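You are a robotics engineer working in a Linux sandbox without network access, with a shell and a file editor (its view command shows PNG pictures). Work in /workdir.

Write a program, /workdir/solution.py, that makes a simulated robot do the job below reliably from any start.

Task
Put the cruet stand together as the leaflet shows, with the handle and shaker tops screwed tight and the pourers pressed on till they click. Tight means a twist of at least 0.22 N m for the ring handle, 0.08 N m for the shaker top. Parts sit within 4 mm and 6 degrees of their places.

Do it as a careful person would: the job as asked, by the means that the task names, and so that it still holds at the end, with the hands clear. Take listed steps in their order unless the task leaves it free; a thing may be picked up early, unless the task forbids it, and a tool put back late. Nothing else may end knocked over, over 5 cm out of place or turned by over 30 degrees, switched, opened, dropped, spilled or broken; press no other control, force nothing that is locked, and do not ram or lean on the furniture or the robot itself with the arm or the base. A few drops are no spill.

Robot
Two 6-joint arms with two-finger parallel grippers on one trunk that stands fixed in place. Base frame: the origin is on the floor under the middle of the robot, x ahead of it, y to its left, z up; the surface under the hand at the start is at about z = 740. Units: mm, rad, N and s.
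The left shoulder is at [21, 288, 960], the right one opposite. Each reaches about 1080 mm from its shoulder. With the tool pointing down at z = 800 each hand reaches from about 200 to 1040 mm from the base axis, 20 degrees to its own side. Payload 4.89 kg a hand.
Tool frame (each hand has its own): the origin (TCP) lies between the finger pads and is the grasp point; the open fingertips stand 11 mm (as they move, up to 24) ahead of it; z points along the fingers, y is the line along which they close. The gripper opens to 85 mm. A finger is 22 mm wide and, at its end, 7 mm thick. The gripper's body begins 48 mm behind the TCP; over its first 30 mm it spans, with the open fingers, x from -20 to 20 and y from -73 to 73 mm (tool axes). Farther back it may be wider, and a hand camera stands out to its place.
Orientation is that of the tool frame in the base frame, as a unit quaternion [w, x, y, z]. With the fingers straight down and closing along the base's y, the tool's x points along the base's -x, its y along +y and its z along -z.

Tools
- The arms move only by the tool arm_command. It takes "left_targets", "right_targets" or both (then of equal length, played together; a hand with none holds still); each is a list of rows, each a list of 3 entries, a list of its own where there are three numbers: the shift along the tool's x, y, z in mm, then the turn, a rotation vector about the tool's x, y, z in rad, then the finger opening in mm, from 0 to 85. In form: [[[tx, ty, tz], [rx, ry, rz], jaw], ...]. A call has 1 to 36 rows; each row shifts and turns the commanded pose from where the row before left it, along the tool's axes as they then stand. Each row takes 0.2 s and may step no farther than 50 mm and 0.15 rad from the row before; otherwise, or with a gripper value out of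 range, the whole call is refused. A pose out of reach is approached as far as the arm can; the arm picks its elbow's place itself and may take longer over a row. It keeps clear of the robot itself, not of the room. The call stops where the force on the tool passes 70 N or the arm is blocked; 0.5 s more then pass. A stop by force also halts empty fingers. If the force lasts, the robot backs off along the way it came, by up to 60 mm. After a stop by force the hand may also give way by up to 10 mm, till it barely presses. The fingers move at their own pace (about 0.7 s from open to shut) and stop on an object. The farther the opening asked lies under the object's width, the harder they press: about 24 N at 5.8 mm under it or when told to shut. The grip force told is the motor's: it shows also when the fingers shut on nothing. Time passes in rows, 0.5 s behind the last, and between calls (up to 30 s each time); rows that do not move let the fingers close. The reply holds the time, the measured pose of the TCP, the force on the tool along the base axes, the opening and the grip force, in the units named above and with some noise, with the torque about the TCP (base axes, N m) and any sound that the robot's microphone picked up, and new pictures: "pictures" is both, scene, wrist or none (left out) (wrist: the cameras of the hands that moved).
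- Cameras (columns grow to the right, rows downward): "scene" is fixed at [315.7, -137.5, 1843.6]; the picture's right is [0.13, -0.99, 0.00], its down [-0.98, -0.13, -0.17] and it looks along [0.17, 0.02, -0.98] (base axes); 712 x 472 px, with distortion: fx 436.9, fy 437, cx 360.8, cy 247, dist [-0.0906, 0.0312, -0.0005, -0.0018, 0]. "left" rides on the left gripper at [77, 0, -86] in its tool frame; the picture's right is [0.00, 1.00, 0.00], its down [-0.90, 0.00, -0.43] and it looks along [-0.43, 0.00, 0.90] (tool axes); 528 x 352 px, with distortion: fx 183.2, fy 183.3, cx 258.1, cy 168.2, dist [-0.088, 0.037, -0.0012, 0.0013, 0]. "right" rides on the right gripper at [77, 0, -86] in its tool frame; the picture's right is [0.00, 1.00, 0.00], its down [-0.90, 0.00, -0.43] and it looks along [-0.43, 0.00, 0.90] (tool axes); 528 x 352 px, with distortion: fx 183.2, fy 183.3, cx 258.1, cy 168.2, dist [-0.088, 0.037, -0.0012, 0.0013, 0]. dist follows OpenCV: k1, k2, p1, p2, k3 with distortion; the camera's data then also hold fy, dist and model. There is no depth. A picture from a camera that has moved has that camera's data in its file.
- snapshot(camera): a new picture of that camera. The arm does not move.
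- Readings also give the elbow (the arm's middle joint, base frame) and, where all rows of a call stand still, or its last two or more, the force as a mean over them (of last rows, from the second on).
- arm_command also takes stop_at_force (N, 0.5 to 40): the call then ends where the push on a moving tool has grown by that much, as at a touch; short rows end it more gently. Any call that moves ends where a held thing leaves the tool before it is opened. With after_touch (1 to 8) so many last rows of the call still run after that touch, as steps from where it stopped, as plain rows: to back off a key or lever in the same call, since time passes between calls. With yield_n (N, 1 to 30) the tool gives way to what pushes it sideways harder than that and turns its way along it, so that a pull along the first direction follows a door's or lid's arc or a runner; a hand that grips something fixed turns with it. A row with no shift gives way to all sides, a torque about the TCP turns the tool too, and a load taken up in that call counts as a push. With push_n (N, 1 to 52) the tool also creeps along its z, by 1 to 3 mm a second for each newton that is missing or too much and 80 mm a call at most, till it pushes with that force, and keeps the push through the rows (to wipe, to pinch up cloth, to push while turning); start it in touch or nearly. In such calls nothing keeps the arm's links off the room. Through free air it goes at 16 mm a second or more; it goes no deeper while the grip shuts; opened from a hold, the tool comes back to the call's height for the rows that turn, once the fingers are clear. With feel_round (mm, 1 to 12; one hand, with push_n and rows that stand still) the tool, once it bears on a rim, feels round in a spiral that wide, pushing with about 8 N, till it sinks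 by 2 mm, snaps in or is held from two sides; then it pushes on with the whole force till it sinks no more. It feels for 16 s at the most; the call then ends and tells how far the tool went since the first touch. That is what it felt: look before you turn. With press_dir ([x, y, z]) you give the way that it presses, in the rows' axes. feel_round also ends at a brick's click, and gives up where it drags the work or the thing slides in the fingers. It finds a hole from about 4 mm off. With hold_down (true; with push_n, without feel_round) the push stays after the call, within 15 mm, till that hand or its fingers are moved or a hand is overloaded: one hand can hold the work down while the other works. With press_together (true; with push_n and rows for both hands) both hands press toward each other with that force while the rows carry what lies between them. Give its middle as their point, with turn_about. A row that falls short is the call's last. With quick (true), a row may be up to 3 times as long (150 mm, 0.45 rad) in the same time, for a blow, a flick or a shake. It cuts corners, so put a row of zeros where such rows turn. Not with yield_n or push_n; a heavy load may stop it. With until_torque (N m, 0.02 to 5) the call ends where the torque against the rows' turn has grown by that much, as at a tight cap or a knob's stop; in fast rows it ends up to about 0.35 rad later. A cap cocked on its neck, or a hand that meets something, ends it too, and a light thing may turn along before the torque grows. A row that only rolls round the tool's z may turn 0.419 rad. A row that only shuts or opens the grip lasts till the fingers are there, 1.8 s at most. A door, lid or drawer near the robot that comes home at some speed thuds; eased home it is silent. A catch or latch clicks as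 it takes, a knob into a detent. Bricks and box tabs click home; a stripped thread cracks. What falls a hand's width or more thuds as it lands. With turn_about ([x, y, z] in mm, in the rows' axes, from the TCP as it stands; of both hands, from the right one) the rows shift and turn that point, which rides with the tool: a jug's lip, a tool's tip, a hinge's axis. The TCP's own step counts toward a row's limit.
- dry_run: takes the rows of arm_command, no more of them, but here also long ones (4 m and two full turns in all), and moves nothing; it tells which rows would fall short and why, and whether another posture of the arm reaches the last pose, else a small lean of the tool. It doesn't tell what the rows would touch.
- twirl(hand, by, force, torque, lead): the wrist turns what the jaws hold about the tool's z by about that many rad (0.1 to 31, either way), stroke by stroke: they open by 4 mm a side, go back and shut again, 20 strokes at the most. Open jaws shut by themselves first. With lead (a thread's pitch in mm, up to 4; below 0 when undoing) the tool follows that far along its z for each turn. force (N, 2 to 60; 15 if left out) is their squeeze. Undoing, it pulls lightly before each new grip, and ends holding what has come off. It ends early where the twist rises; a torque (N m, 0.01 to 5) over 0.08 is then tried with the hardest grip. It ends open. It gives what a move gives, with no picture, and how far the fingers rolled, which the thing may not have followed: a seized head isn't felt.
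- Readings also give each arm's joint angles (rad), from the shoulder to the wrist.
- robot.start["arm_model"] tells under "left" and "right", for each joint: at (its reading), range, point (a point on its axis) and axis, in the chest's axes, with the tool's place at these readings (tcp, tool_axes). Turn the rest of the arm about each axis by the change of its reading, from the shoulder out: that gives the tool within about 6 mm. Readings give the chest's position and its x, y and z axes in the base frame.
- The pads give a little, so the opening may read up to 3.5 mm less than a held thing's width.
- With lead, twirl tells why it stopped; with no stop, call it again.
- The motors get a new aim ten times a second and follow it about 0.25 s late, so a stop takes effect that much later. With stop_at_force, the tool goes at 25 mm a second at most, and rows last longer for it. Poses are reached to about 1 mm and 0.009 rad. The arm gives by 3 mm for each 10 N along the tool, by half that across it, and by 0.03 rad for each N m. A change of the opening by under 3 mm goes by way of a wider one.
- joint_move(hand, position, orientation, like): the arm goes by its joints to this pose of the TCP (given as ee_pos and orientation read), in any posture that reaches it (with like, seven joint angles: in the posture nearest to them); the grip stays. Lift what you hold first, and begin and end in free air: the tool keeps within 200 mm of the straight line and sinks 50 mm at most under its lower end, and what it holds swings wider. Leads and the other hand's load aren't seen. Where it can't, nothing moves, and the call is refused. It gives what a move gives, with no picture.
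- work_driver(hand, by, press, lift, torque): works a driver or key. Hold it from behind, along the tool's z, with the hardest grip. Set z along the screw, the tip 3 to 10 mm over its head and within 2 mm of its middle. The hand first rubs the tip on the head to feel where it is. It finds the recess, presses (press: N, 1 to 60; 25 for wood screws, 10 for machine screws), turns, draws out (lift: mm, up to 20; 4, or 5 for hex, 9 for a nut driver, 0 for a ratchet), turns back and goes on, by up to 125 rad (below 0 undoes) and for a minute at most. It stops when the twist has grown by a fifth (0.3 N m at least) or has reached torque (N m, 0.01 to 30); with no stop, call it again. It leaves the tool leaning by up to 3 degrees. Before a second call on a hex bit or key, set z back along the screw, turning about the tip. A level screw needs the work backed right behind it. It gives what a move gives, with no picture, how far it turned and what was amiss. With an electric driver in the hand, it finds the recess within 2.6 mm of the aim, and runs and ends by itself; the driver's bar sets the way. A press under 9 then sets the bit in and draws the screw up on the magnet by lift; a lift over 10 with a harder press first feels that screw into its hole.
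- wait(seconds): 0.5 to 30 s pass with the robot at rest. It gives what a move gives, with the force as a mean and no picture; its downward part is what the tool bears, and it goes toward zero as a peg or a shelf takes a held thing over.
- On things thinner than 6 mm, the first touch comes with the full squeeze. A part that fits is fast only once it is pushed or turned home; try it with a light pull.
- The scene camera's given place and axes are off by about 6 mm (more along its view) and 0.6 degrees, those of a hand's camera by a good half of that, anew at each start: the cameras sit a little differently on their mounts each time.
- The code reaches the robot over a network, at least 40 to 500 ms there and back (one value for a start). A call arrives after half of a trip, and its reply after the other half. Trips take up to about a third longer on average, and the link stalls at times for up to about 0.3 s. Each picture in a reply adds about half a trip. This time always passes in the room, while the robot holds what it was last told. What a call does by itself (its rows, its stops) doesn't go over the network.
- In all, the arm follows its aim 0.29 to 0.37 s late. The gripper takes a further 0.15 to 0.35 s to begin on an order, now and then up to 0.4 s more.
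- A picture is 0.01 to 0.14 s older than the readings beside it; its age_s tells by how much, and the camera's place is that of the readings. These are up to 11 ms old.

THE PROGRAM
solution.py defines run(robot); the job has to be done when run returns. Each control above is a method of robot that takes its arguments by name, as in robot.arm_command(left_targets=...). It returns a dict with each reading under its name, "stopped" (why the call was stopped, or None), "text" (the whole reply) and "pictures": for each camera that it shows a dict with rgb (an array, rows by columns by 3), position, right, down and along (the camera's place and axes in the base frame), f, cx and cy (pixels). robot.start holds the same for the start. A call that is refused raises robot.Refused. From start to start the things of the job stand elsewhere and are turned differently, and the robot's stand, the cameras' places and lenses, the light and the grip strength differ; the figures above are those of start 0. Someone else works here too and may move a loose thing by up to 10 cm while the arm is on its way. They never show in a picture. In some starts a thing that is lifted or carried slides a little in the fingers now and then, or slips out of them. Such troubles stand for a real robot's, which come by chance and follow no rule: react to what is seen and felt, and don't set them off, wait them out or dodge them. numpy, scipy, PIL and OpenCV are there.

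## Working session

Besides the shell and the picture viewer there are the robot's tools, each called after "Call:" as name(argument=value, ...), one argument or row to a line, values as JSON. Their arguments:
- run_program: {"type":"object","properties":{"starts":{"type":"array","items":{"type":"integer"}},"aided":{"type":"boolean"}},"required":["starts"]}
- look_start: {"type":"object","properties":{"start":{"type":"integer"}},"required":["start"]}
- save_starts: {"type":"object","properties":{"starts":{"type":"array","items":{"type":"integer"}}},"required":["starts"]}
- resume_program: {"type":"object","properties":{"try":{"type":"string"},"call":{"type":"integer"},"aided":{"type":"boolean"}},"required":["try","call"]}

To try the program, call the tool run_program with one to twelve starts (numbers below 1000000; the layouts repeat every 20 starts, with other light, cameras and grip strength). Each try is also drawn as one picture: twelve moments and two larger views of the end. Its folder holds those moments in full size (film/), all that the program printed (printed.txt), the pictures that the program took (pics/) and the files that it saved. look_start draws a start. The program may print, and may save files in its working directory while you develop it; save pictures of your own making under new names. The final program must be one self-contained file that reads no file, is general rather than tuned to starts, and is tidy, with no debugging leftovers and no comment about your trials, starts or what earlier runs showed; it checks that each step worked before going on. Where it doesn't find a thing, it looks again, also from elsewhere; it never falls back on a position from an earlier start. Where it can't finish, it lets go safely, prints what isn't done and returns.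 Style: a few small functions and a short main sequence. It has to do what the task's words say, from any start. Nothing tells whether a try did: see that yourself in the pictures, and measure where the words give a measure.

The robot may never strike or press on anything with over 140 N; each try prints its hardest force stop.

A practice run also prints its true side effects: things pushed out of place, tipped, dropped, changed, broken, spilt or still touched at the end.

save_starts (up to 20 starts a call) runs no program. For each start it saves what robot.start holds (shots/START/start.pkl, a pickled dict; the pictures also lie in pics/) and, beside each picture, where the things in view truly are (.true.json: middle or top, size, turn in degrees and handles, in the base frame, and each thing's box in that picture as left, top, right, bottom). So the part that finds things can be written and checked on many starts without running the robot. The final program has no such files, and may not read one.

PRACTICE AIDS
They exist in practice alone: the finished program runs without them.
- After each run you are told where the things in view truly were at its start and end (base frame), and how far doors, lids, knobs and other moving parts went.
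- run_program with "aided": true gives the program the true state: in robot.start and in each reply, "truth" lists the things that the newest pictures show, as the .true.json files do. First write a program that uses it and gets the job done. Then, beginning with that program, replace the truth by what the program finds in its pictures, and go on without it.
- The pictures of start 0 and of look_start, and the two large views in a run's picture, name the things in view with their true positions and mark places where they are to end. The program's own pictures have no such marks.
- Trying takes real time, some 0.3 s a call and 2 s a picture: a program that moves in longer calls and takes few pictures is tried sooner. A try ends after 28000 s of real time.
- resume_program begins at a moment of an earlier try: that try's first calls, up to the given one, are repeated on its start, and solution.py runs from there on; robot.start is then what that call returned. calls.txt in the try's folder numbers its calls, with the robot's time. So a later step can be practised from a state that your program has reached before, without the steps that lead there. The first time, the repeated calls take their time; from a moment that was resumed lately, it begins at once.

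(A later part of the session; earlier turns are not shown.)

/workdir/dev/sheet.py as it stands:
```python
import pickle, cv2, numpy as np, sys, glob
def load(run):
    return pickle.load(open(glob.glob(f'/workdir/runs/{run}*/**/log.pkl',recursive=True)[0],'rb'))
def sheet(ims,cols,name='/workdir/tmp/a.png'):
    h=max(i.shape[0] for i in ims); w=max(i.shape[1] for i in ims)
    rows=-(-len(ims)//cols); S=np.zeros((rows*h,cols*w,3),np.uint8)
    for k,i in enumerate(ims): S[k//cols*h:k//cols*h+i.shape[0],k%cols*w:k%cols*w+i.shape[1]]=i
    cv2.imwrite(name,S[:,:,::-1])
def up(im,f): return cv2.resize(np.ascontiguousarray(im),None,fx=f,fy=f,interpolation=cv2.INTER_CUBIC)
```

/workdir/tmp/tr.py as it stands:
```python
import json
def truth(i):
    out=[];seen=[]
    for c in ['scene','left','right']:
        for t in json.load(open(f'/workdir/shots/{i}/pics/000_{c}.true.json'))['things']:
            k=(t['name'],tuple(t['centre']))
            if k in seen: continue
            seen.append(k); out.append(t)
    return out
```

Call:
run_program(
  starts=[509,605,608,611,612,613,615,618,619,629,627,630],
)

```text
start 509: the program ran to its end; ended at 2305 s after 870 calls; force stops 0; side effects: none; picture: runs/046_start509/film.png
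truly, at the start (base frame, mm): marble cruet base middle [504.0, -5.0, 816.0], turned -86.0 degrees; ring gallery middle [534.0, 401.0, 754.0], turned 35.0 degrees; wooden stem middle [723.0, 223.0, 791.0], turned -88.0 degrees; cork coaster middle [381.0, 190.0, 744.0], turned -30.0 degrees; green oil cruet middle [705.0, -140.0, 800.0], turned 103.0 degrees; cork coaster middle [689.0, -25.0, 744.0], turned 37.0 degrees; red vinegar cruet middle [827.0, -277.0, 764.0], turned 88.0 degrees; white salt shaker middle [708.0, -406.0, 775.0], turned 8.0 degrees; black pepper shaker middle [438.0, -221.0, 775.0], turned 59.0 degrees; yellow mustard pot middle [633.0, -239.0, 776.0], turned 101.0 degrees; blue pot liner middle [426.0, -159.0, 756.0], turned -91.0 degrees; yellow pot lid middle [393.0, -325.0, 754.0], turned 174.0 degrees; ring handle middle [679.0, 105.0, 768.0], turned -55.0 degrees; green pourer middle [527.0, -248.0, 769.0], turned -157.0 degrees; red pourer middle [578.0, -331.0, 769.0], turned -33.0 degrees; shaker top middle [554.0, -424.0, 747.0], turned 113.0 degrees
truly, at the end (base frame, mm): marble cruet base middle [504.0, -6.0, 816.0], turned -86.0 degrees; ring gallery middle [502.0, -6.0, 793.0], turned -86.0 degrees; wooden stem middle [528.0, -5.0, 840.0], turned -114.0 degrees; cork coaster middle [525.0, 48.0, 764.0], turned -87.0 degrees; green oil cruet middle [525.0, 49.0, 820.0], turned 2.0 degrees; cork coaster middle [532.0, -56.0, 764.0], turned 10.0 degrees; red vinegar cruet middle [531.0, -56.0, 820.0], turned -90.0 degrees; white salt shaker middle [473.0, 59.0, 795.0], turned 100.0 degrees; black pepper shaker middle [481.0, -74.0, 795.0], turned 156.0 degrees; yellow mustard pot middle [474.0, -9.0, 787.0], turned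 134.0 degrees; blue pot liner middle [474.0, -8.0, 797.0], turned 61.0 degrees; yellow pot lid middle [473.0, -9.0, 835.0], turned -46.0 degrees; ring handle middle [528.0, -4.0, 911.0], turned -87.0 degrees; green pourer middle [525.0, 49.0, 881.0], turned -78.0 degrees; red pourer middle [531.0, -56.0, 881.0], turned -150.0 degrees; shaker top middle [473.0, 59.0, 830.0], turned -40.0 degrees
The left coaster is in place.
The right coaster is in place.
The gallery is in place.
The stem is in place.
The ring handle is in place.
The pot is in place.
Standing the liner on a free spot.
The liner has slid in the fingers.
The liner is in place.
The lid is in place.
The salt shaker is in place.
The pepper shaker is in place.
The salt top is in place.
Laying the red cruet on a free spot.
The pepper top is in place.
The green cruet is in place.
Standing the red cruet on a free spot.
The red cruet has slid in the fingers.
The red cruet is in place.
The green pourer is in place.
Trouble: the right hand was stopped: stopped in row 13 (right hand): the held thing left the tool; the commanded pose is now the measured one.
Standing the red pourer on a free spot.
Laying the red pourer on a free spot.
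Standing the red pourer on a free spot.
Standing the red pourer on a free spot.
Trouble: the left hand was stopped: stopped in row 3 (left hand): the held thing left the tool; the commanded pose is now the measured one.
Standing the red pourer on a free spot.
The red pourer is in place.

start 605: the program ran to its end; ended at 1617 s after 646 calls; force stops 0; side effects: none; picture: runs/046_start605/film.png
truly, at the start (base frame, mm): marble cruet base middle [572.0, 107.0, 816.0], turned 14.0 degrees; ring gallery middle [591.0, 467.0, 754.0], turned -167.0 degrees; wooden stem middle [766.0, 270.0, 791.0], turned -90.0 degrees; cork coaster middle [601.0, 323.0, 753.0], turned 167.0 degrees; green oil cruet middle [723.0, -302.0, 791.0], turned 81.0 degrees; cork coaster middle [424.0, 326.0, 744.0], turned 22.0 degrees; red vinegar cruet middle [604.0, -335.0, 791.0], turned -25.0 degrees; white salt shaker middle [767.0, -3.0, 784.0], turned 162.0 degrees; black pepper shaker middle [449.0, -204.0, 775.0], turned -86.0 degrees; yellow mustard pot middle [951.0, -248.0, 767.0], turned -169.0 degrees; blue pot liner middle [650.0, -18.0, 781.0], turned 35.0 degrees; yellow pot lid middle [774.0, 171.0, 754.0], turned -126.0 degrees; ring handle middle [677.0, 356.0, 777.0], turned -148.0 degrees; green pourer middle [804.0, -154.0, 769.0], turned -91.0 degrees; red pourer middle [709.0, -46.0, 769.0], turned 167.0 degrees; shaker top middle [401.0, -284.0, 747.0], turned 83.0 degrees
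truly, at the end (base frame, mm): marble cruet base middle [571.0, 107.0, 816.0], turned 14.0 degrees; ring gallery middle [571.0, 105.0, 793.0], turned 14.0 degrees; wooden stem middle [566.0, 130.0, 840.0], turned -106.0 degrees; cork coaster middle [515.0, 119.0, 764.0], turned -133.0 degrees; green oil cruet middle [515.0, 118.0, 820.0], turned 156.0 degrees; cork coaster middle [615.0, 144.0, 764.0], turned 7.0 degrees; red vinegar cruet middle [616.0, 144.0, 820.0], turned 34.0 degrees; white salt shaker middle [513.0, 67.0, 795.0], turned -114.0 degrees; black pepper shaker middle [641.0, 98.0, 795.0], turned 152.0 degrees; yellow mustard pot middle [578.0, 77.0, 787.0], turned -108.0 degrees; blue pot liner middle [579.0, 76.0, 797.0], turned 50.0 degrees; yellow pot lid middle [580.0, 77.0, 835.0], turned -156.0 degrees; ring handle middle [565.0, 131.0, 911.0], turned -165.0 degrees; green pourer middle [515.0, 118.0, 881.0], turned -92.0 degrees; red pourer middle [616.0, 144.0, 881.0], turned 167.0 degrees; shaker top middle [513.0, 67.0, 830.0], turned 136.0 degrees
The left coaster is in place.
The right coaster is in place.
The gallery is in place.
The stem is in place.
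The ring handle is in place.
The pot is in place.
The liner is in place.
The lid is in place.
The salt shaker is in place.
The pepper shaker is in place.
The salt top is in place.
The pepper top is in place.
The green cruet is in place.
The red cruet is in place.
The green pourer is in place.
The red pourer is in place.

start 608: the program ran to its end; ended at 1501 s after 611 calls; force stops 0; side effects: none; picture: runs/046_start608/film.png
truly, at the start (base frame, mm): marble cruet base middle [638.0, 9.0, 816.0], turned -90.0 degrees; ring gallery middle [652.0, 365.0, 754.0], turned -76.0 degrees; wooden stem middle [772.0, 194.0, 791.0], turned -84.0 degrees; cork coaster middle [468.0, 24.0, 744.0], turned 70.0 degrees; green oil cruet middle [600.0, -256.0, 800.0], turned 156.0 degrees; cork coaster middle [629.0, 211.0, 753.0], turned -178.0 degrees; red vinegar cruet middle [802.0, -346.0, 800.0], turned -123.0 degrees; white salt shaker middle [461.0, -98.0, 775.0], turned 27.0 degrees; black pepper shaker middle [726.0, -182.0, 784.0], turned -137.0 degrees; yellow mustard pot middle [753.0, -14.0, 767.0], turned 103.0 degrees; blue pot liner middle [701.0, -315.0, 781.0], turned -94.0 degrees; yellow pot lid middle [398.0, -291.0, 754.0], turned -9.0 degrees; ring handle middle [799.0, -110.0, 768.0], turned 168.0 degrees; green pourer middle [541.0, 24.0, 760.0], turned 62.0 degrees; red pourer middle [791.0, -424.0, 760.0], turned 86.0 degrees; shaker top middle [514.0, -353.0, 752.0], turned 175.0 degrees
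truly, at the end (base frame, mm): marble cruet base middle [638.0, 9.0, 816.0], turned -90.0 degrees; ring gallery middle [636.0, 9.0, 793.0], turned -91.0 degrees; wooden stem middle [662.0, 8.0, 840.0], turned -101.0 degrees; cork coaster middle [662.0, -43.0, 764.0], turned 41.0 degrees; green oil cruet middle [662.0, 60.0, 820.0], turned 6.0 degrees; cork coaster middle [663.0, 61.0, 764.0], turned 138.0 degrees; red vinegar cruet middle [661.0, -44.0, 820.0], turned -122.0 degrees; white salt shaker middle [612.0, 75.0, 795.0], turned 87.0 degrees; black pepper shaker middle [611.0, -58.0, 795.0], turned -44.0 degrees; yellow mustard pot middle [608.0, 10.0, 787.0], turned 117.0 degrees; blue pot liner middle [609.0, 10.0, 797.0], turned -65.0 degrees; yellow pot lid middle [608.0, 10.0, 835.0], turned 110.0 degrees; ring handle middle [663.0, 9.0, 911.0], turned -90.0 degrees; green pourer middle [662.0, 60.0, 881.0], turned 2.0 degrees; red pourer middle [661.0, -44.0, 881.0], turned -169.0 degrees; shaker top middle [611.0, -58.0, 830.0], turned 106.0 degrees
The left coaster is in place.
The right coaster is in place.
The gallery is in place.
The stem is in place.
The ring handle is in place.
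The pot is in place.
The liner is in place.
The lid is in place.
The salt shaker is in place.
The pepper shaker is in place.
The salt top is in place.
Standing the pepper top on a free spot.
The pepper top is in place.
The green cruet is in place.
The red cruet is in place.
The green pourer is in place.
The red pourer is in place.

start 611: the program ran to its end; ended at 1517 s after 612 calls; force stops 0; side effects: none; picture: runs/046_start611/film.png
truly, at the start (base frame, mm): marble cruet base middle [596.0, 143.0, 816.0], turned -93.0 degrees; ring gallery middle [560.0, 515.0, 754.0], turned 25.0 degrees; wooden stem middle [729.0, 324.0, 791.0], turned -88.0 degrees; cork coaster middle [585.0, 304.0, 753.0], turned -103.0 degrees; green oil cruet middle [811.0, -217.0, 791.0], turned 59.0 degrees; cork coaster middle [733.0, 214.0, 744.0], turned -39.0 degrees; red vinegar cruet middle [440.0, -264.0, 791.0], turned -41.0 degrees; white salt shaker middle [710.0, -105.0, 784.0], turned 75.0 degrees; black pepper shaker middle [419.0, -128.0, 775.0], turned 123.0 degrees; yellow mustard pot middle [642.0, -5.0, 776.0], turned -166.0 degrees; blue pot liner middle [624.0, -75.0, 781.0], turned -138.0 degrees; yellow pot lid middle [673.0, -266.0, 754.0], turned -85.0 degrees; ring handle middle [434.0, 239.0, 768.0], turned 37.0 degrees; green pourer middle [401.0, -22.0, 760.0], turned 142.0 degrees; red pourer middle [509.0, -29.0, 769.0], turned -96.0 degrees; shaker top middle [705.0, -182.0, 756.0], turned -28.0 degrees
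truly, at the end (base frame, mm): marble cruet base middle [596.0, 143.0, 816.0], turned -93.0 degrees; ring gallery middle [594.0, 143.0, 793.0], turned -93.0 degrees; wooden stem middle [620.0, 142.0, 840.0], turned -109.0 degrees; cork coaster middle [623.0, 194.0, 764.0], turned -107.0 degrees; green oil cruet middle [624.0, 193.0, 820.0], turned 56.0 degrees; cork coaster middle [617.0, 90.0, 764.0], turned -87.0 degrees; red vinegar cruet middle [617.0, 88.0, 820.0], turned -134.0 degrees; white salt shaker middle [573.0, 212.0, 795.0], turned 153.0 degrees; black pepper shaker middle [565.0, 80.0, 795.0], turned -151.0 degrees; yellow mustard pot middle [566.0, 144.0, 787.0], turned -125.0 degrees; blue pot liner middle [566.0, 144.0, 797.0], turned -111.0 degrees; yellow pot lid middle [566.0, 144.0, 835.0], turned -59.0 degrees; ring handle middle [620.0, 141.0, 911.0], turned -91.0 degrees; green pourer middle [624.0, 193.0, 881.0], turned 94.0 degrees; red pourer middle [617.0, 88.0, 881.0], turned -158.0 degrees; shaker top middle [565.0, 80.0, 830.0], turned -98.0 degrees
The left coaster is in place.
The right coaster is in place.
The gallery is in place.
The stem is in place.
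The ring handle is in place.
The pot is in place.
The liner is in place.
The lid is in place.
The salt shaker is in place.
The pepper shaker is in place.
The salt top is in place.
The pepper top is in place.
The green cruet is in place.
The red cruet is in place.
The green pourer is in place.
The red pourer is in place.

start 612: the program ran to its end; ended at 1748 s after 618 calls; force stops 0; side effects: none; picture: runs/046_start612/film.png
truly, at the start (base frame, mm): marble cruet base middle [636.0, 50.0, 816.0], turned -90.0 degrees; ring gallery middle [651.0, 478.0, 752.0], turned 145.0 degrees; wooden stem middle [781.0, 253.0, 791.0], turned -90.0 degrees; cork coaster middle [651.0, 291.0, 753.0], turned 84.0 degrees; green oil cruet middle [802.0, 87.0, 791.0], turned -9.0 degrees; cork coaster middle [555.0, 291.0, 753.0], turned 87.0 degrees; red vinegar cruet middle [642.0, -94.0, 800.0], turned 90.0 degrees; white salt shaker middle [780.0, -26.0, 775.0], turned -36.0 degrees; black pepper shaker middle [561.0, -133.0, 784.0], turned 176.0 degrees; yellow mustard pot middle [893.0, -221.0, 767.0], turned -145.0 degrees; blue pot liner middle [460.0, -89.0, 772.0], turned 31.0 degrees; yellow pot lid middle [464.0, -10.0, 754.0], turned -177.0 degrees; ring handle middle [483.0, 54.0, 768.0], turned -20.0 degrees; green pourer middle [693.0, -199.0, 769.0], turned 82.0 degrees; red pourer middle [741.0, -214.0, 769.0], turned -62.0 degrees; shaker top middle [406.0, -293.0, 747.0], turned -126.0 degrees
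truly, at the end (base frame, mm): marble cruet base middle [636.0, 50.0, 816.0], turned -90.0 degrees; ring gallery middle [634.0, 50.0, 793.0], turned -90.0 degrees; wooden stem middle [661.0, 50.0, 840.0], turned -120.0 degrees; cork coaster middle [661.0, 103.0, 764.0], turned 39.0 degrees; green oil cruet middle [661.0, 103.0, 820.0], turned -23.0 degrees; cork coaster middle [660.0, -1.0, 764.0], turned 22.0 degrees; red vinegar cruet middle [660.0, -2.0, 820.0], turned 75.0 degrees; white salt shaker middle [611.0, 116.0, 795.0], turned -61.0 degrees; black pepper shaker middle [609.0, -17.0, 795.0], turned -91.0 degrees; yellow mustard pot middle [605.0, 50.0, 787.0], turned -130.0 degrees; blue pot liner middle [605.0, 50.0, 797.0], turned 27.0 degrees; yellow pot lid middle [604.0, 51.0, 835.0], turned -177.0 degrees; ring handle middle [661.0, 50.0, 911.0], turned -91.0 degrees; green pourer middle [662.0, 103.0, 881.0], turned -172.0 degrees; red pourer middle [660.0, -2.0, 881.0], turned 12.0 degrees; shaker top middle [611.0, 116.0, 830.0], turned -160.0 degrees
The left coaster is in place.
The right coaster is in place.
The gallery is in place.
The stem is in place.
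The ring handle is in place.
The pot is in place.
The liner is in place.
The lid is in place.
The salt shaker is in place.
The pepper shaker is in place.
The salt top is in place.
The pepper top is in place.
The green cruet is in place.
The red cruet is in place.
The green pourer is in place.
The red pourer is in place.

start 613: the program ran to its end; ended at 1682 s after 700 calls; force stops 0; side effects: none; picture: runs/046_start613/film.png
truly, at the start (base frame, mm): marble cruet base middle [732.0, 121.0, 816.0], turned -9.0 degrees; ring gallery middle [682.0, 513.0, 754.0], turned 30.0 degrees; wooden stem middle [787.0, 349.0, 791.0], turned -74.0 degrees; cork coaster middle [687.0, 347.0, 753.0], turned 158.0 degrees; green oil cruet middle [670.0, -352.0, 791.0], turned 57.0 degrees; cork coaster middle [507.0, 142.0, 744.0], turned -16.0 degrees; red vinegar cruet middle [678.0, -10.0, 791.0], turned -149.0 degrees; white salt shaker middle [532.0, -294.0, 775.0], turned 116.0 degrees; black pepper shaker middle [873.0, -280.0, 775.0], turned -172.0 degrees; yellow mustard pot middle [804.0, -39.0, 776.0], turned 14.0 degrees; blue pot liner middle [462.0, -65.0, 772.0], turned 39.0 degrees; yellow pot lid middle [938.0, -162.0, 754.0], turned -133.0 degrees; ring handle middle [579.0, 67.0, 768.0], turned -13.0 degrees; green pourer middle [521.0, 3.0, 760.0], turned 36.0 degrees; red pourer middle [720.0, -86.0, 769.0], turned -15.0 degrees; shaker top middle [512.0, -226.0, 747.0], turned -15.0 degrees
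truly, at the end (base frame, mm): marble cruet base middle [732.0, 121.0, 816.0], turned -9.0 degrees; ring gallery middle [732.0, 120.0, 793.0], turned -9.0 degrees; wooden stem middle [736.0, 146.0, 840.0], turned -83.0 degrees; cork coaster middle [685.0, 154.0, 764.0], turned -165.0 degrees; green oil cruet middle [684.0, 153.0, 820.0], turned 93.0 degrees; cork coaster middle [787.0, 138.0, 764.0], turned -40.0 degrees; red vinegar cruet middle [786.0, 139.0, 820.0], turned 54.0 degrees; white salt shaker middle [663.0, 107.0, 795.0], turned 116.0 degrees; black pepper shaker middle [794.0, 85.0, 795.0], turned -81.0 degrees; yellow mustard pot middle [726.0, 91.0, 787.0], turned 82.0 degrees; blue pot liner middle [727.0, 90.0, 797.0], turned 15.0 degrees; yellow pot lid middle [727.0, 91.0, 835.0], turned -127.0 degrees; ring handle middle [736.0, 145.0, 911.0], turned -9.0 degrees; green pourer middle [684.0, 153.0, 881.0], turned 57.0 degrees; red pourer middle [786.0, 139.0, 881.0], turned 8.0 degrees; shaker top middle [663.0, 107.0, 830.0], turned -85.0 degrees
The left coaster is in place.
The right coaster is in place.
Trouble: the left hand was stopped: stopped in row 1 (left hand): the held thing left the tool; the commanded pose is now the measured one.
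The gallery is in place.
The stem is in place.
The ring handle is in place.
The pot is in place.
The liner is in place.
The lid is in place.
The salt shaker is in place.
The pepper shaker is in place.
The salt top is in place.
The pepper top is in place.
The green cruet is in place.
The red cruet is in place.
The green pourer is in place.
The red pourer is in place.

start 615: the program ran to its end; ended at 1658 s after 620 calls; force stops 0; side effects: none; picture: runs/046_start615/film.png
truly, at the start (base frame, mm): marble cruet base middle [447.0, 101.0, 816.0], turned -99.0 degrees; ring gallery middle [553.0, 425.0, 754.0], turned 36.0 degrees; wooden stem middle [706.0, 286.0, 791.0], turned -85.0 degrees; cork coaster middle [616.0, 250.0, 753.0], turned -156.0 degrees; green oil cruet middle [664.0, -207.0, 800.0], turned 73.0 degrees; cork coaster middle [447.0, 272.0, 750.0], turned 94.0 degrees; red vinegar cruet middle [400.0, -111.0, 791.0], turned -162.0 degrees; white salt shaker middle [832.0, -227.0, 775.0], turned 86.0 degrees; black pepper shaker middle [609.0, 131.0, 775.0], turned 75.0 degrees; yellow mustard pot middle [730.0, 49.0, 767.0], turned 46.0 degrees; blue pot liner middle [663.0, 37.0, 772.0], turned 80.0 degrees; yellow pot lid middle [600.0, 12.0, 754.0], turned 179.0 degrees; ring handle middle [684.0, 140.0, 768.0], turned 14.0 degrees; green pourer middle [653.0, -324.0, 760.0], turned -60.0 degrees; red pourer middle [572.0, 73.0, 760.0], turned 84.0 degrees; shaker top middle [733.0, -137.0, 756.0], turned 79.0 degrees
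truly, at the end (base frame, mm): marble cruet base middle [448.0, 101.0, 816.0], turned -99.0 degrees; ring gallery middle [446.0, 101.0, 793.0], turned -99.0 degrees; wooden stem middle [471.0, 97.0, 840.0], turned -108.0 degrees; cork coaster middle [479.0, 149.0, 764.0], turned 151.0 degrees; green oil cruet middle [480.0, 148.0, 820.0], turned -56.0 degrees; cork coaster middle [464.0, 46.0, 764.0], turned 56.0 degrees; red vinegar cruet middle [464.0, 46.0, 820.0], turned -140.0 degrees; white salt shaker middle [433.0, 169.0, 795.0], turned 163.0 degrees; black pepper shaker middle [412.0, 40.0, 795.0], turned 18.0 degrees; yellow mustard pot middle [418.0, 105.0, 787.0], turned 53.0 degrees; blue pot liner middle [419.0, 105.0, 797.0], turned 102.0 degrees; yellow pot lid middle [418.0, 105.0, 835.0], turned 51.0 degrees; ring handle middle [472.0, 97.0, 911.0], turned -97.0 degrees; green pourer middle [480.0, 148.0, 881.0], turned 36.0 degrees; red pourer middle [464.0, 46.0, 881.0], turned 105.0 degrees; shaker top middle [433.0, 169.0, 830.0], turned -73.0 degrees
The left coaster is in place.
Standing the right coaster on a free spot.
The right coaster is in place.
The gallery is in place.
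The stem is in place.
The ring handle is in place.
The pot is in place.
The liner is in place.
The lid is in place.
The salt shaker is in place.
The pepper shaker is in place.
The salt top is in place.
The pepper top is in place.
The green cruet is in place.
The red cruet is in place.
The green pourer is in place.
The red pourer is in place.

start 618: the program ran to its end; ended at 1765 s after 664 calls; force stops 0; side effects: none; picture: runs/046_start618/film.png
truly, at the start (base frame, mm): marble cruet base middle [754.0, 150.0, 816.0], turned -91.0 degrees; ring gallery middle [709.0, 589.0, 752.0], turned 148.0 degrees; wooden stem middle [865.0, 390.0, 791.0], turned -80.0 degrees; cork coaster middle [601.0, 87.0, 744.0], turned 78.0 degrees; green oil cruet middle [904.0, -171.0, 800.0], turned -176.0 degrees; cork coaster middle [880.0, 190.0, 744.0], turned 158.0 degrees; red vinegar cruet middle [866.0, -95.0, 800.0], turned -90.0 degrees; white salt shaker middle [862.0, 86.0, 775.0], turned 155.0 degrees; black pepper shaker middle [761.0, -63.0, 784.0], turned -170.0 degrees; yellow mustard pot middle [871.0, -259.0, 767.0], turned -143.0 degrees; blue pot liner middle [628.0, 199.0, 772.0], turned -121.0 degrees; yellow pot lid middle [797.0, -258.0, 754.0], turned 168.0 degrees; ring handle middle [589.0, 286.0, 748.0], turned -39.0 degrees; green pourer middle [460.0, 76.0, 760.0], turned 147.0 degrees; red pourer middle [568.0, -299.0, 760.0], turned 132.0 degrees; shaker top middle [764.0, -127.0, 756.0], turned -65.0 degrees
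truly, at the end (base frame, mm): marble cruet base middle [759.0, 149.0, 816.0], turned -90.0 degrees; ring gallery middle [758.0, 148.0, 793.0], turned -90.0 degrees; wooden stem middle [784.0, 148.0, 840.0], turned -94.0 degrees; cork coaster middle [785.0, 201.0, 764.0], turned 48.0 degrees; green oil cruet middle [784.0, 200.0, 820.0], turned -117.0 degrees; cork coaster middle [784.0, 97.0, 764.0], turned 113.0 degrees; red vinegar cruet middle [784.0, 97.0, 820.0], turned -79.0 degrees; white salt shaker middle [734.0, 214.0, 795.0], turned 60.0 degrees; black pepper shaker middle [733.0, 83.0, 795.0], turned 142.0 degrees; yellow mustard pot middle [729.0, 147.0, 787.0], turned -113.0 degrees; blue pot liner middle [729.0, 147.0, 797.0], turned -106.0 degrees; yellow pot lid middle [728.0, 146.0, 835.0], turned -161.0 degrees; ring handle middle [784.0, 148.0, 911.0], turned 88.0 degrees; green pourer middle [784.0, 200.0, 881.0], turned 78.0 degrees; red pourer middle [784.0, 97.0, 881.0], turned -153.0 degrees; shaker top middle [734.0, 214.0, 830.0], turned -176.0 degrees
The left coaster is in place.
The right coaster is in place.
The gallery is in place.
The stem is in place.
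The ring handle is in place.
The pot has slid in the fingers.
The pot is in place.
The liner is in place.
The lid is in place.
The salt shaker is in place.
The pepper shaker is in place.
The salt top has slid in the fingers.
The salt top is in place.
Standing the pepper top on a free spot.
The pepper top is in place.
Standing the green cruet on a free spot.
The green cruet is in place.
The red cruet is in place.
The green pourer is in place.
The red pourer is in place.

start 619: the program ran to its end; ended at 1508 s after 593 calls; force stops 0; side effects: none; picture: runs/046_start619/film.png
truly, at the start (base frame, mm): marble cruet base middle [649.0, 147.0, 816.0], turned -30.0 degrees; ring gallery middle [680.0, 530.0, 754.0], turned 133.0 degrees; wooden stem middle [731.0, 349.0, 791.0], turned -88.0 degrees; cork coaster middle [430.0, 241.0, 744.0], turned -47.0 degrees; green oil cruet middle [363.0, -102.0, 791.0], turned -174.0 degrees; cork coaster middle [551.0, 368.0, 753.0], turned -3.0 degrees; red vinegar cruet middle [525.0, -189.0, 800.0], turned 15.0 degrees; white salt shaker middle [629.0, -282.0, 775.0], turned 83.0 degrees; black pepper shaker middle [713.0, -282.0, 775.0], turned -55.0 degrees; yellow mustard pot middle [814.0, -231.0, 767.0], turned -135.0 degrees; blue pot liner middle [657.0, -49.0, 781.0], turned 16.0 degrees; yellow pot lid middle [483.0, -127.0, 763.0], turned 180.0 degrees; ring handle middle [348.0, 227.0, 768.0], turned 168.0 degrees; green pourer middle [847.0, -103.0, 760.0], turned 172.0 degrees; red pourer middle [417.0, 137.0, 760.0], turned 101.0 degrees; shaker top middle [437.0, -229.0, 747.0], turned -76.0 degrees
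truly, at the end (base frame, mm): marble cruet base middle [649.0, 148.0, 816.0], turned -29.0 degrees; ring gallery middle [647.0, 146.0, 793.0], turned -29.0 degrees; wooden stem middle [660.0, 168.0, 840.0], turned -103.0 degrees; cork coaster middle [706.0, 143.0, 764.0], turned -46.0 degrees; green oil cruet middle [616.0, 194.0, 820.0], turned -41.0 degrees; cork coaster middle [616.0, 194.0, 764.0], turned -3.0 degrees; red vinegar cruet middle [269.0, -369.0, 763.0], turned 51.0 degrees; white salt shaker middle [577.0, 157.0, 795.0], turned 62.0 degrees; black pepper shaker middle [693.0, 92.0, 795.0], turned 13.0 degrees; yellow mustard pot middle [633.0, 121.0, 787.0], turned -101.0 degrees; blue pot liner middle [633.0, 121.0, 797.0], turned 47.0 degrees; yellow pot lid middle [633.0, 122.0, 835.0], turned -105.0 degrees; ring handle middle [661.0, 169.0, 911.0], turned 149.0 degrees; green pourer middle [847.0, -103.0, 760.0], turned 172.0 degrees; red pourer middle [417.0, 137.0, 760.0], turned 101.0 degrees; shaker top middle [577.0, 157.0, 830.0], turned -147.0 degrees
The left coaster is in place.
The right coaster is in place.
The gallery has slid in the fingers.
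The gallery is in place.
The stem is in place.
The ring handle is in place.
The pot is in place.
The liner is in place.
The lid is in place.
The salt shaker is in place.
The pepper shaker is in place.
The salt top is in place.
The pepper top is in place.
The green cruet is in place.
Trouble: the left hand was stopped: stopped in row 7 (left hand): the held thing left the tool; the commanded pose is now the measured one.
Standing the red cruet on a free spot.
Trouble: there is no place to look from.
Trouble: there is no place to look from.
Trouble: there is no place to look from.
Trouble: there is no place to look from.
Giving up: there is no place to look from. Not done: red cruet, green pourer, red pourer

start 629: the program ran to its end; ended at 1653 s after 683 calls; force stops 0; side effects: none; picture: runs/046_start629/film.png
truly, at the start (base frame, mm): marble cruet base middle [504.0, -5.0, 816.0], turned -86.0 degrees; ring gallery middle [534.0, 401.0, 754.0], turned 35.0 degrees; wooden stem middle [723.0, 223.0, 791.0], turned -88.0 degrees; cork coaster middle [381.0, 190.0, 744.0], turned -30.0 degrees; green oil cruet middle [705.0, -140.0, 800.0], turned 103.0 degrees; cork coaster middle [689.0, -25.0, 744.0], turned 37.0 degrees; red vinegar cruet middle [827.0, -277.0, 764.0], turned 88.0 degrees; white salt shaker middle [708.0, -406.0, 775.0], turned 8.0 degrees; black pepper shaker middle [438.0, -221.0, 775.0], turned 59.0 degrees; yellow mustard pot middle [633.0, -239.0, 776.0], turned 101.0 degrees; blue pot liner middle [426.0, -159.0, 756.0], turned -91.0 degrees; yellow pot lid middle [393.0, -325.0, 754.0], turned 174.0 degrees; ring handle middle [679.0, 105.0, 768.0], turned -55.0 degrees; green pourer middle [527.0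, -248.0, 769.0], turned -157.0 degrees; red pourer middle [578.0, -331.0, 769.0], turned -33.0 degrees; shaker top middle [554.0, -424.0, 747.0], turned 113.0 degrees
truly, at the end (base frame, mm): marble cruet base middle [504.0, -5.0, 816.0], turned -86.0 degrees; ring gallery middle [502.0, -6.0, 793.0], turned -86.0 degrees; wooden stem middle [528.0, -3.0, 840.0], turned -114.0 degrees; cork coaster middle [524.0, 48.0, 764.0], turned -56.0 degrees; green oil cruet middle [525.0, 47.0, 820.0], turned -13.0 degrees; cork coaster middle [532.0, -56.0, 764.0], turned 12.0 degrees; red vinegar cruet middle [532.0, -56.0, 820.0], turned -74.0 degrees; white salt shaker middle [475.0, 58.0, 795.0], turned 116.0 degrees; black pepper shaker middle [483.0, -73.0, 795.0], turned -176.0 degrees; yellow mustard pot middle [473.0, -8.0, 787.0], turned 150.0 degrees; blue pot liner middle [473.0, -8.0, 797.0], turned 46.0 degrees; yellow pot lid middle [474.0, -8.0, 835.0], turned -62.0 degrees; ring handle middle [529.0, -3.0, 911.0], turned -89.0 degrees; green pourer middle [525.0, 47.0, 881.0], turned -62.0 degrees; red pourer middle [532.0, -56.0, 881.0], turned 61.0 degrees; shaker top middle [475.0, 58.0, 830.0], turned -11.0 degrees
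The left coaster is in place.
The right coaster is in place.
The gallery is in place.
The stem is in place.
The ring handle is in place.
The pot is in place.
Standing the liner on a free spot.
The liner has slid in the fingers.
The liner is in place.
The lid is in place.
The salt shaker is in place.
The pepper shaker is in place.
The salt top is in place.
Laying the red cruet on a free spot.
The pepper top is in place.
The green cruet is in place.
Standing the red cruet on a free spot.
The red cruet is in place.
The green pourer is in place.
The red pourer is in place.

start 627: the program ran to its end; ended at 1780 s after 728 calls; force stops 0; side effects: none; picture: runs/046_start627/film.png
truly, at the start (base frame, mm): marble cruet base middle [568.0, 91.0, 816.0], turned -88.0 degrees; ring gallery middle [672.0, 493.0, 753.0], turned 150.0 degrees; wooden stem middle [727.0, 285.0, 791.0], turned -89.0 degrees; cork coaster middle [424.0, 119.0, 744.0], turned 65.0 degrees; green oil cruet middle [723.0, -149.0, 800.0], turned 159.0 degrees; cork coaster middle [533.0, 266.0, 753.0], turned -146.0 degrees; red vinegar cruet middle [561.0, -72.0, 800.0], turned -56.0 degrees; white salt shaker middle [399.0, -116.0, 775.0], turned -152.0 degrees; black pepper shaker middle [593.0, -350.0, 775.0], turned 33.0 degrees; yellow mustard pot middle [643.0, -74.0, 776.0], turned 46.0 degrees; blue pot liner middle [701.0, -350.0, 772.0], turned 39.0 degrees; yellow pot lid middle [637.0, -150.0, 763.0], turned 169.0 degrees; ring handle middle [423.0, 247.0, 768.0], turned 51.0 degrees; green pourer middle [428.0, -180.0, 760.0], turned 124.0 degrees; red pourer middle [482.0, -241.0, 769.0], turned 103.0 degrees; shaker top middle [833.0, -162.0,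 747.0], turned 151.0 degrees
truly, at the end (base frame, mm): marble cruet base middle [568.0, 90.0, 816.0], turned -88.0 degrees; ring gallery middle [567.0, 91.0, 793.0], turned -88.0 degrees; wooden stem middle [593.0, 92.0, 840.0], turned -117.0 degrees; cork coaster middle [595.0, 39.0, 764.0], turned 33.0 degrees; green oil cruet middle [592.0, 143.0, 820.0], turned 40.0 degrees; cork coaster middle [591.0, 143.0, 764.0], turned -173.0 degrees; red vinegar cruet middle [595.0, 39.0, 820.0], turned -114.0 degrees; white salt shaker middle [540.0, 155.0, 795.0], turned -83.0 degrees; black pepper shaker middle [545.0, 25.0, 795.0], turned 149.0 degrees; yellow mustard pot middle [538.0, 88.0, 787.0], turned 33.0 degrees; blue pot liner middle [538.0, 88.0, 797.0], turned 86.0 degrees; yellow pot lid middle [538.0, 89.0, 835.0], turned -55.0 degrees; ring handle middle [593.0, 91.0, 911.0], turned 91.0 degrees; green pourer middle [592.0, 143.0, 881.0], turned -145.0 degrees; red pourer middle [595.0, 39.0, 881.0], turned 165.0 degrees; shaker top middle [540.0, 155.0, 830.0], turned 95.0 degrees
The left coaster is in place.
The right coaster is in place.
Trouble: the left hand was stopped: stopped in row 13 (left hand): the held thing left the tool; the commanded pose is now the measured one.
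The gallery is in place.
The stem is in place.
Trouble: the left hand was stopped: stopped in row 2 (left hand): the held thing left the tool; the commanded pose is now the measured one.
Laying the ring handle on a free spot.
The ring handle has slid in the fingers.
The ring handle is in place.
The pot is in place.
The liner is in place.
The lid is in place.
The salt shaker is in place.
The pepper shaker is in place.
The salt top is in place.
The pepper top is in place.
The green cruet is in place.
The red cruet is in place.
The green pourer is in place.
The red pourer is in place.

start 630: the program ran to its end; ended at 1711 s after 624 calls; force stops 0; side effects: none; picture: runs/046_start630/film.png
truly, at the start (base frame, mm): marble cruet base middle [736.0, 150.0, 816.0], turned -90.0 degrees; ring gallery middle [784.0, 448.0, 754.0], turned -21.0 degrees; wooden stem middle [865.0, 340.0, 791.0], turned -87.0 degrees; cork coaster middle [853.0, 282.0, 749.0], turned 61.0 degrees; green oil cruet middle [555.0, -46.0, 791.0], turned -97.0 degrees; cork coaster middle [610.0, 393.0, 751.0], turned 115.0 degrees; red vinegar cruet middle [885.0, -11.0, 800.0], turned -166.0 degrees; white salt shaker middle [541.0, -176.0, 775.0], turned -65.0 degrees; black pepper shaker middle [755.0, -72.0, 784.0], turned -178.0 degrees; yellow mustard pot middle [929.0, -126.0, 771.0], turned 177.0 degrees; blue pot liner middle [642.0, -311.0, 772.0], turned -146.0 degrees; yellow pot lid middle [864.0, 77.0, 754.0], turned 36.0 degrees; ring handle middle [851.0, 170.0, 768.0], turned 118.0 degrees; green pourer middle [572.0, 181.0, 760.0], turned -150.0 degrees; red pourer middle [635.0, 212.0, 760.0], turned 179.0 degrees; shaker top middle [626.0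, -247.0, 747.0], turned 77.0 degrees
truly, at the end (base frame, mm): marble cruet base middle [736.0, 150.0, 816.0], turned -90.0 degrees; ring gallery middle [734.0, 150.0, 793.0], turned -89.0 degrees; wooden stem middle [761.0, 151.0, 840.0], turned -87.0 degrees; cork coaster middle [760.0, 98.0, 764.0], turned 77.0 degrees; green oil cruet middle [761.0, 202.0, 820.0], turned -37.0 degrees; cork coaster middle [760.0, 202.0, 764.0], turned 70.0 degrees; red vinegar cruet middle [760.0, 98.0, 820.0], turned -75.0 degrees; white salt shaker middle [710.0, 216.0, 795.0], turned 68.0 degrees; black pepper shaker middle [711.0, 85.0, 795.0], turned 131.0 degrees; yellow mustard pot middle [707.0, 149.0, 787.0], turned -137.0 degrees; blue pot liner middle [706.0, 149.0, 797.0], turned -116.0 degrees; yellow pot lid middle [706.0, 150.0, 835.0], turned 21.0 degrees; ring handle middle [761.0, 150.0, 911.0], turned 89.0 degrees; green pourer middle [761.0, 202.0, 881.0], turned 135.0 degrees; red pourer middle [760.0, 98.0, 881.0], turned 134.0 degrees; shaker top middle [710.0, 216.0, 830.0], turned 31.0 degrees
Standing the left coaster on a free spot.
The left coaster is in place.
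Standing the right coaster on a free spot.
The right coaster is in place.
The gallery is in place.
The stem is in place.
The ring handle is in place.
Standing the pot on a free spot.
The pot is in place.
The liner is in place.
The lid is in place.
The salt shaker is in place.
The pepper shaker is in place.
The salt top is in place.
Standing the pepper top on a free spot.
The pepper top is in place.
The green cruet is in place.
The red cruet is in place.
The green pourer is in place.
The red pourer is in place.
```

```bash
cd /workdir; cat dev/res.py; ls runs/046_start619/pics | grep png | tail -32 | tr '\n' ' '; tail -45 runs/046_start619/calls.txt | cut -d' ' -f1,2 | tr '\n' ';'; grep -n "def stateroom" -A22 dev/tools.py
```

```text
# res.py RUN CALL: writes tmp/state.py for resuming (lists the moments without CALL)
import sys, pickle
S=pickle.load(open(f'/workdir/runs/{sys.argv[1]}/dump.pkl','rb'))['states']
if len(sys.argv)<3: print({k:v['at'] for k,v in S.items()})
else: open('/workdir/tmp/state.py','w').write('\nSTATE = '+repr(S[int(sys.argv[2])])+'\n')
419_right.png 421_right.png 425_right.png 433_right.png 435_right.png 445_right.png 447_right.png 451_left.png 453_left.png 500_left.png 502_left.png 504_left.png 507_left.png 515_left.png 517_left.png 526_left.png 528_left.png 585_left.png 587_left.png 589_left.png 593_left.png 600_left.png 602_left.png 611_left.png 613_left.png 615_left.png 619_left.png 629_right.png 631_right.png 633_right.png 636_right.png 638_right.png 549 1393.0;550 1395.3;551 1398.6;552 1400.3;553 1407.5;554 1408.5;555 1415.8;556 1416.9;557 1418.7;558 1423.2;559 1424.2;560 1425.3;561 1430.6;562 1431.8;563 1434.2;564 1437.4;565 1438.6;566 1440.2;567 1441.9;568 1447.7;569 1453.3;570 1454.3;571 1459.6;572 1460.7;573 1465.7;574 1466.9;575 1471.4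;576 1472.4;577 1478.1;578 1479.3;579 1486.5;580 1487.9;581 1489.5;582 1491.2;583 1493.3;584 1494.5;585 1495.8;586 1497.5;587 1498.7;588 1499.9;589 1501.6;590 1502.8;591 1504.1;592 1505.8;593 1508.3;60:def stateroom(run,call=None,L=None,D=None):
61-    L=L or rawlog(run); D=D or dump(run); st=D['states'][max(k for k in D['states'] if k<=call) if call else min(D['states'])]
62-    room=Room(type('F',(),dict(start=L[0][2]))()); room.leaflet.T=np.array(st['leaflet'][0]); room.area=np.array(st['area'])
63-    middle, size = room.area.mean(0), room.area[1] - room.area[0]
64-    room.walls=[Thing("trunk", TRUNK, T=np.eye(4)),Thing("table", Shape(Slab((*size + 10, 40))), "wood", pose([*middle, TABLE - 40])),
65-                       Thing("wall", Shape(Slab((2000, 200, 2000))), T=pose([800, room.area[1, 1] + 108, 0])),Thing("wall", Shape(Slab((200, 2000, 2000))), T=pose([room.area[1, 0] + 108, 0, 0]))]
66-    for t,T in zip((room.base,*room.boards,*room.parts.values()),st['T']): t.T=None if T is None else np.array(T)
67-    for p,s in zip(room.parts.values(),st['seated']): p.seated=s
68-    return room
```

View /workdir/runs/046_start619/film.png

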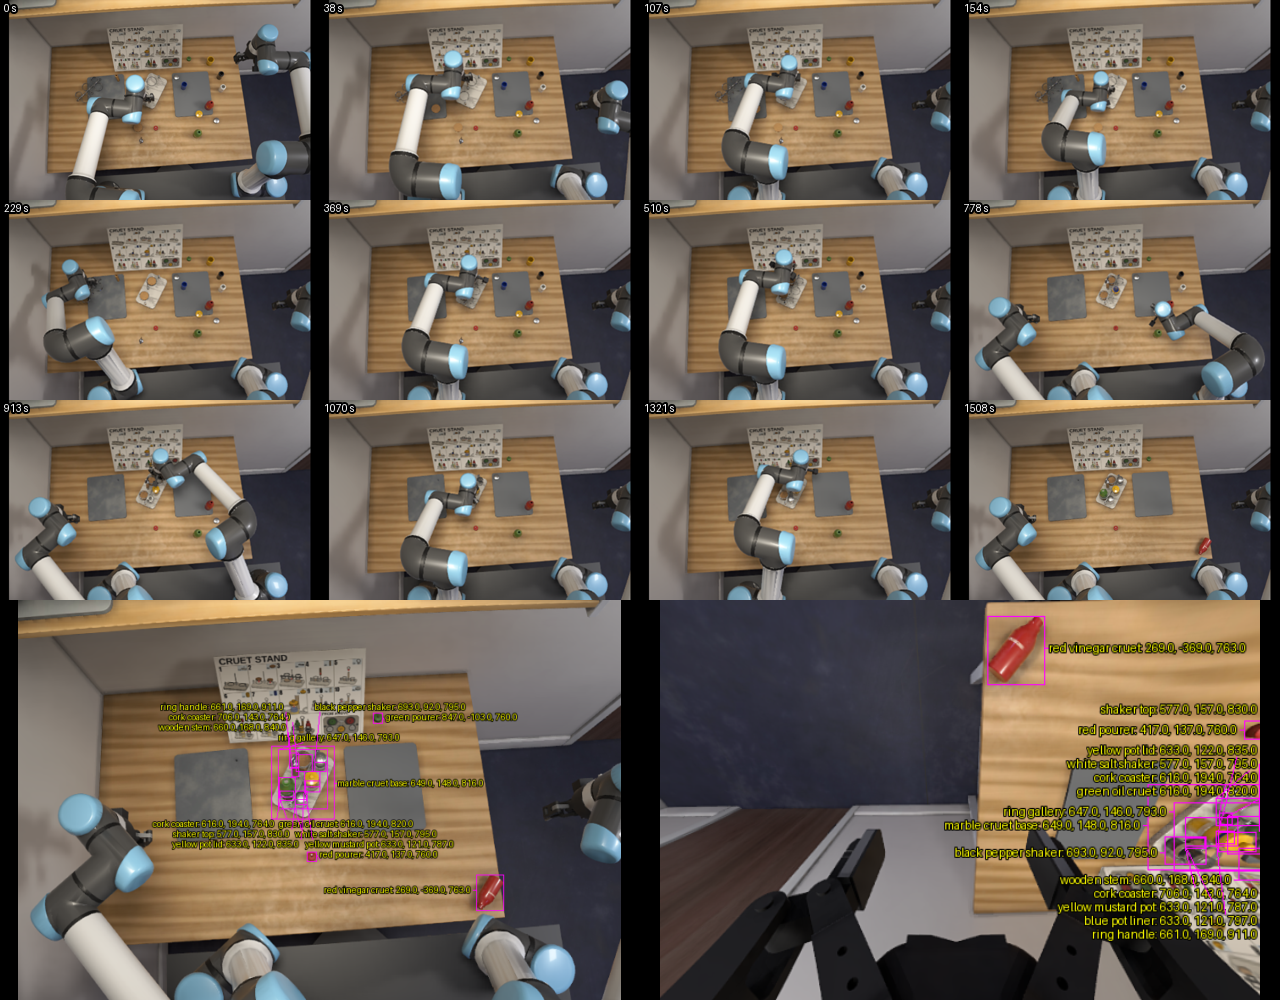

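Call:
save_starts(
  starts=[619],
)

```text
shots/619: start.pkl, pics/000_scene.true.json, pics/000_right.true.json, pics/000_left.true.json
```

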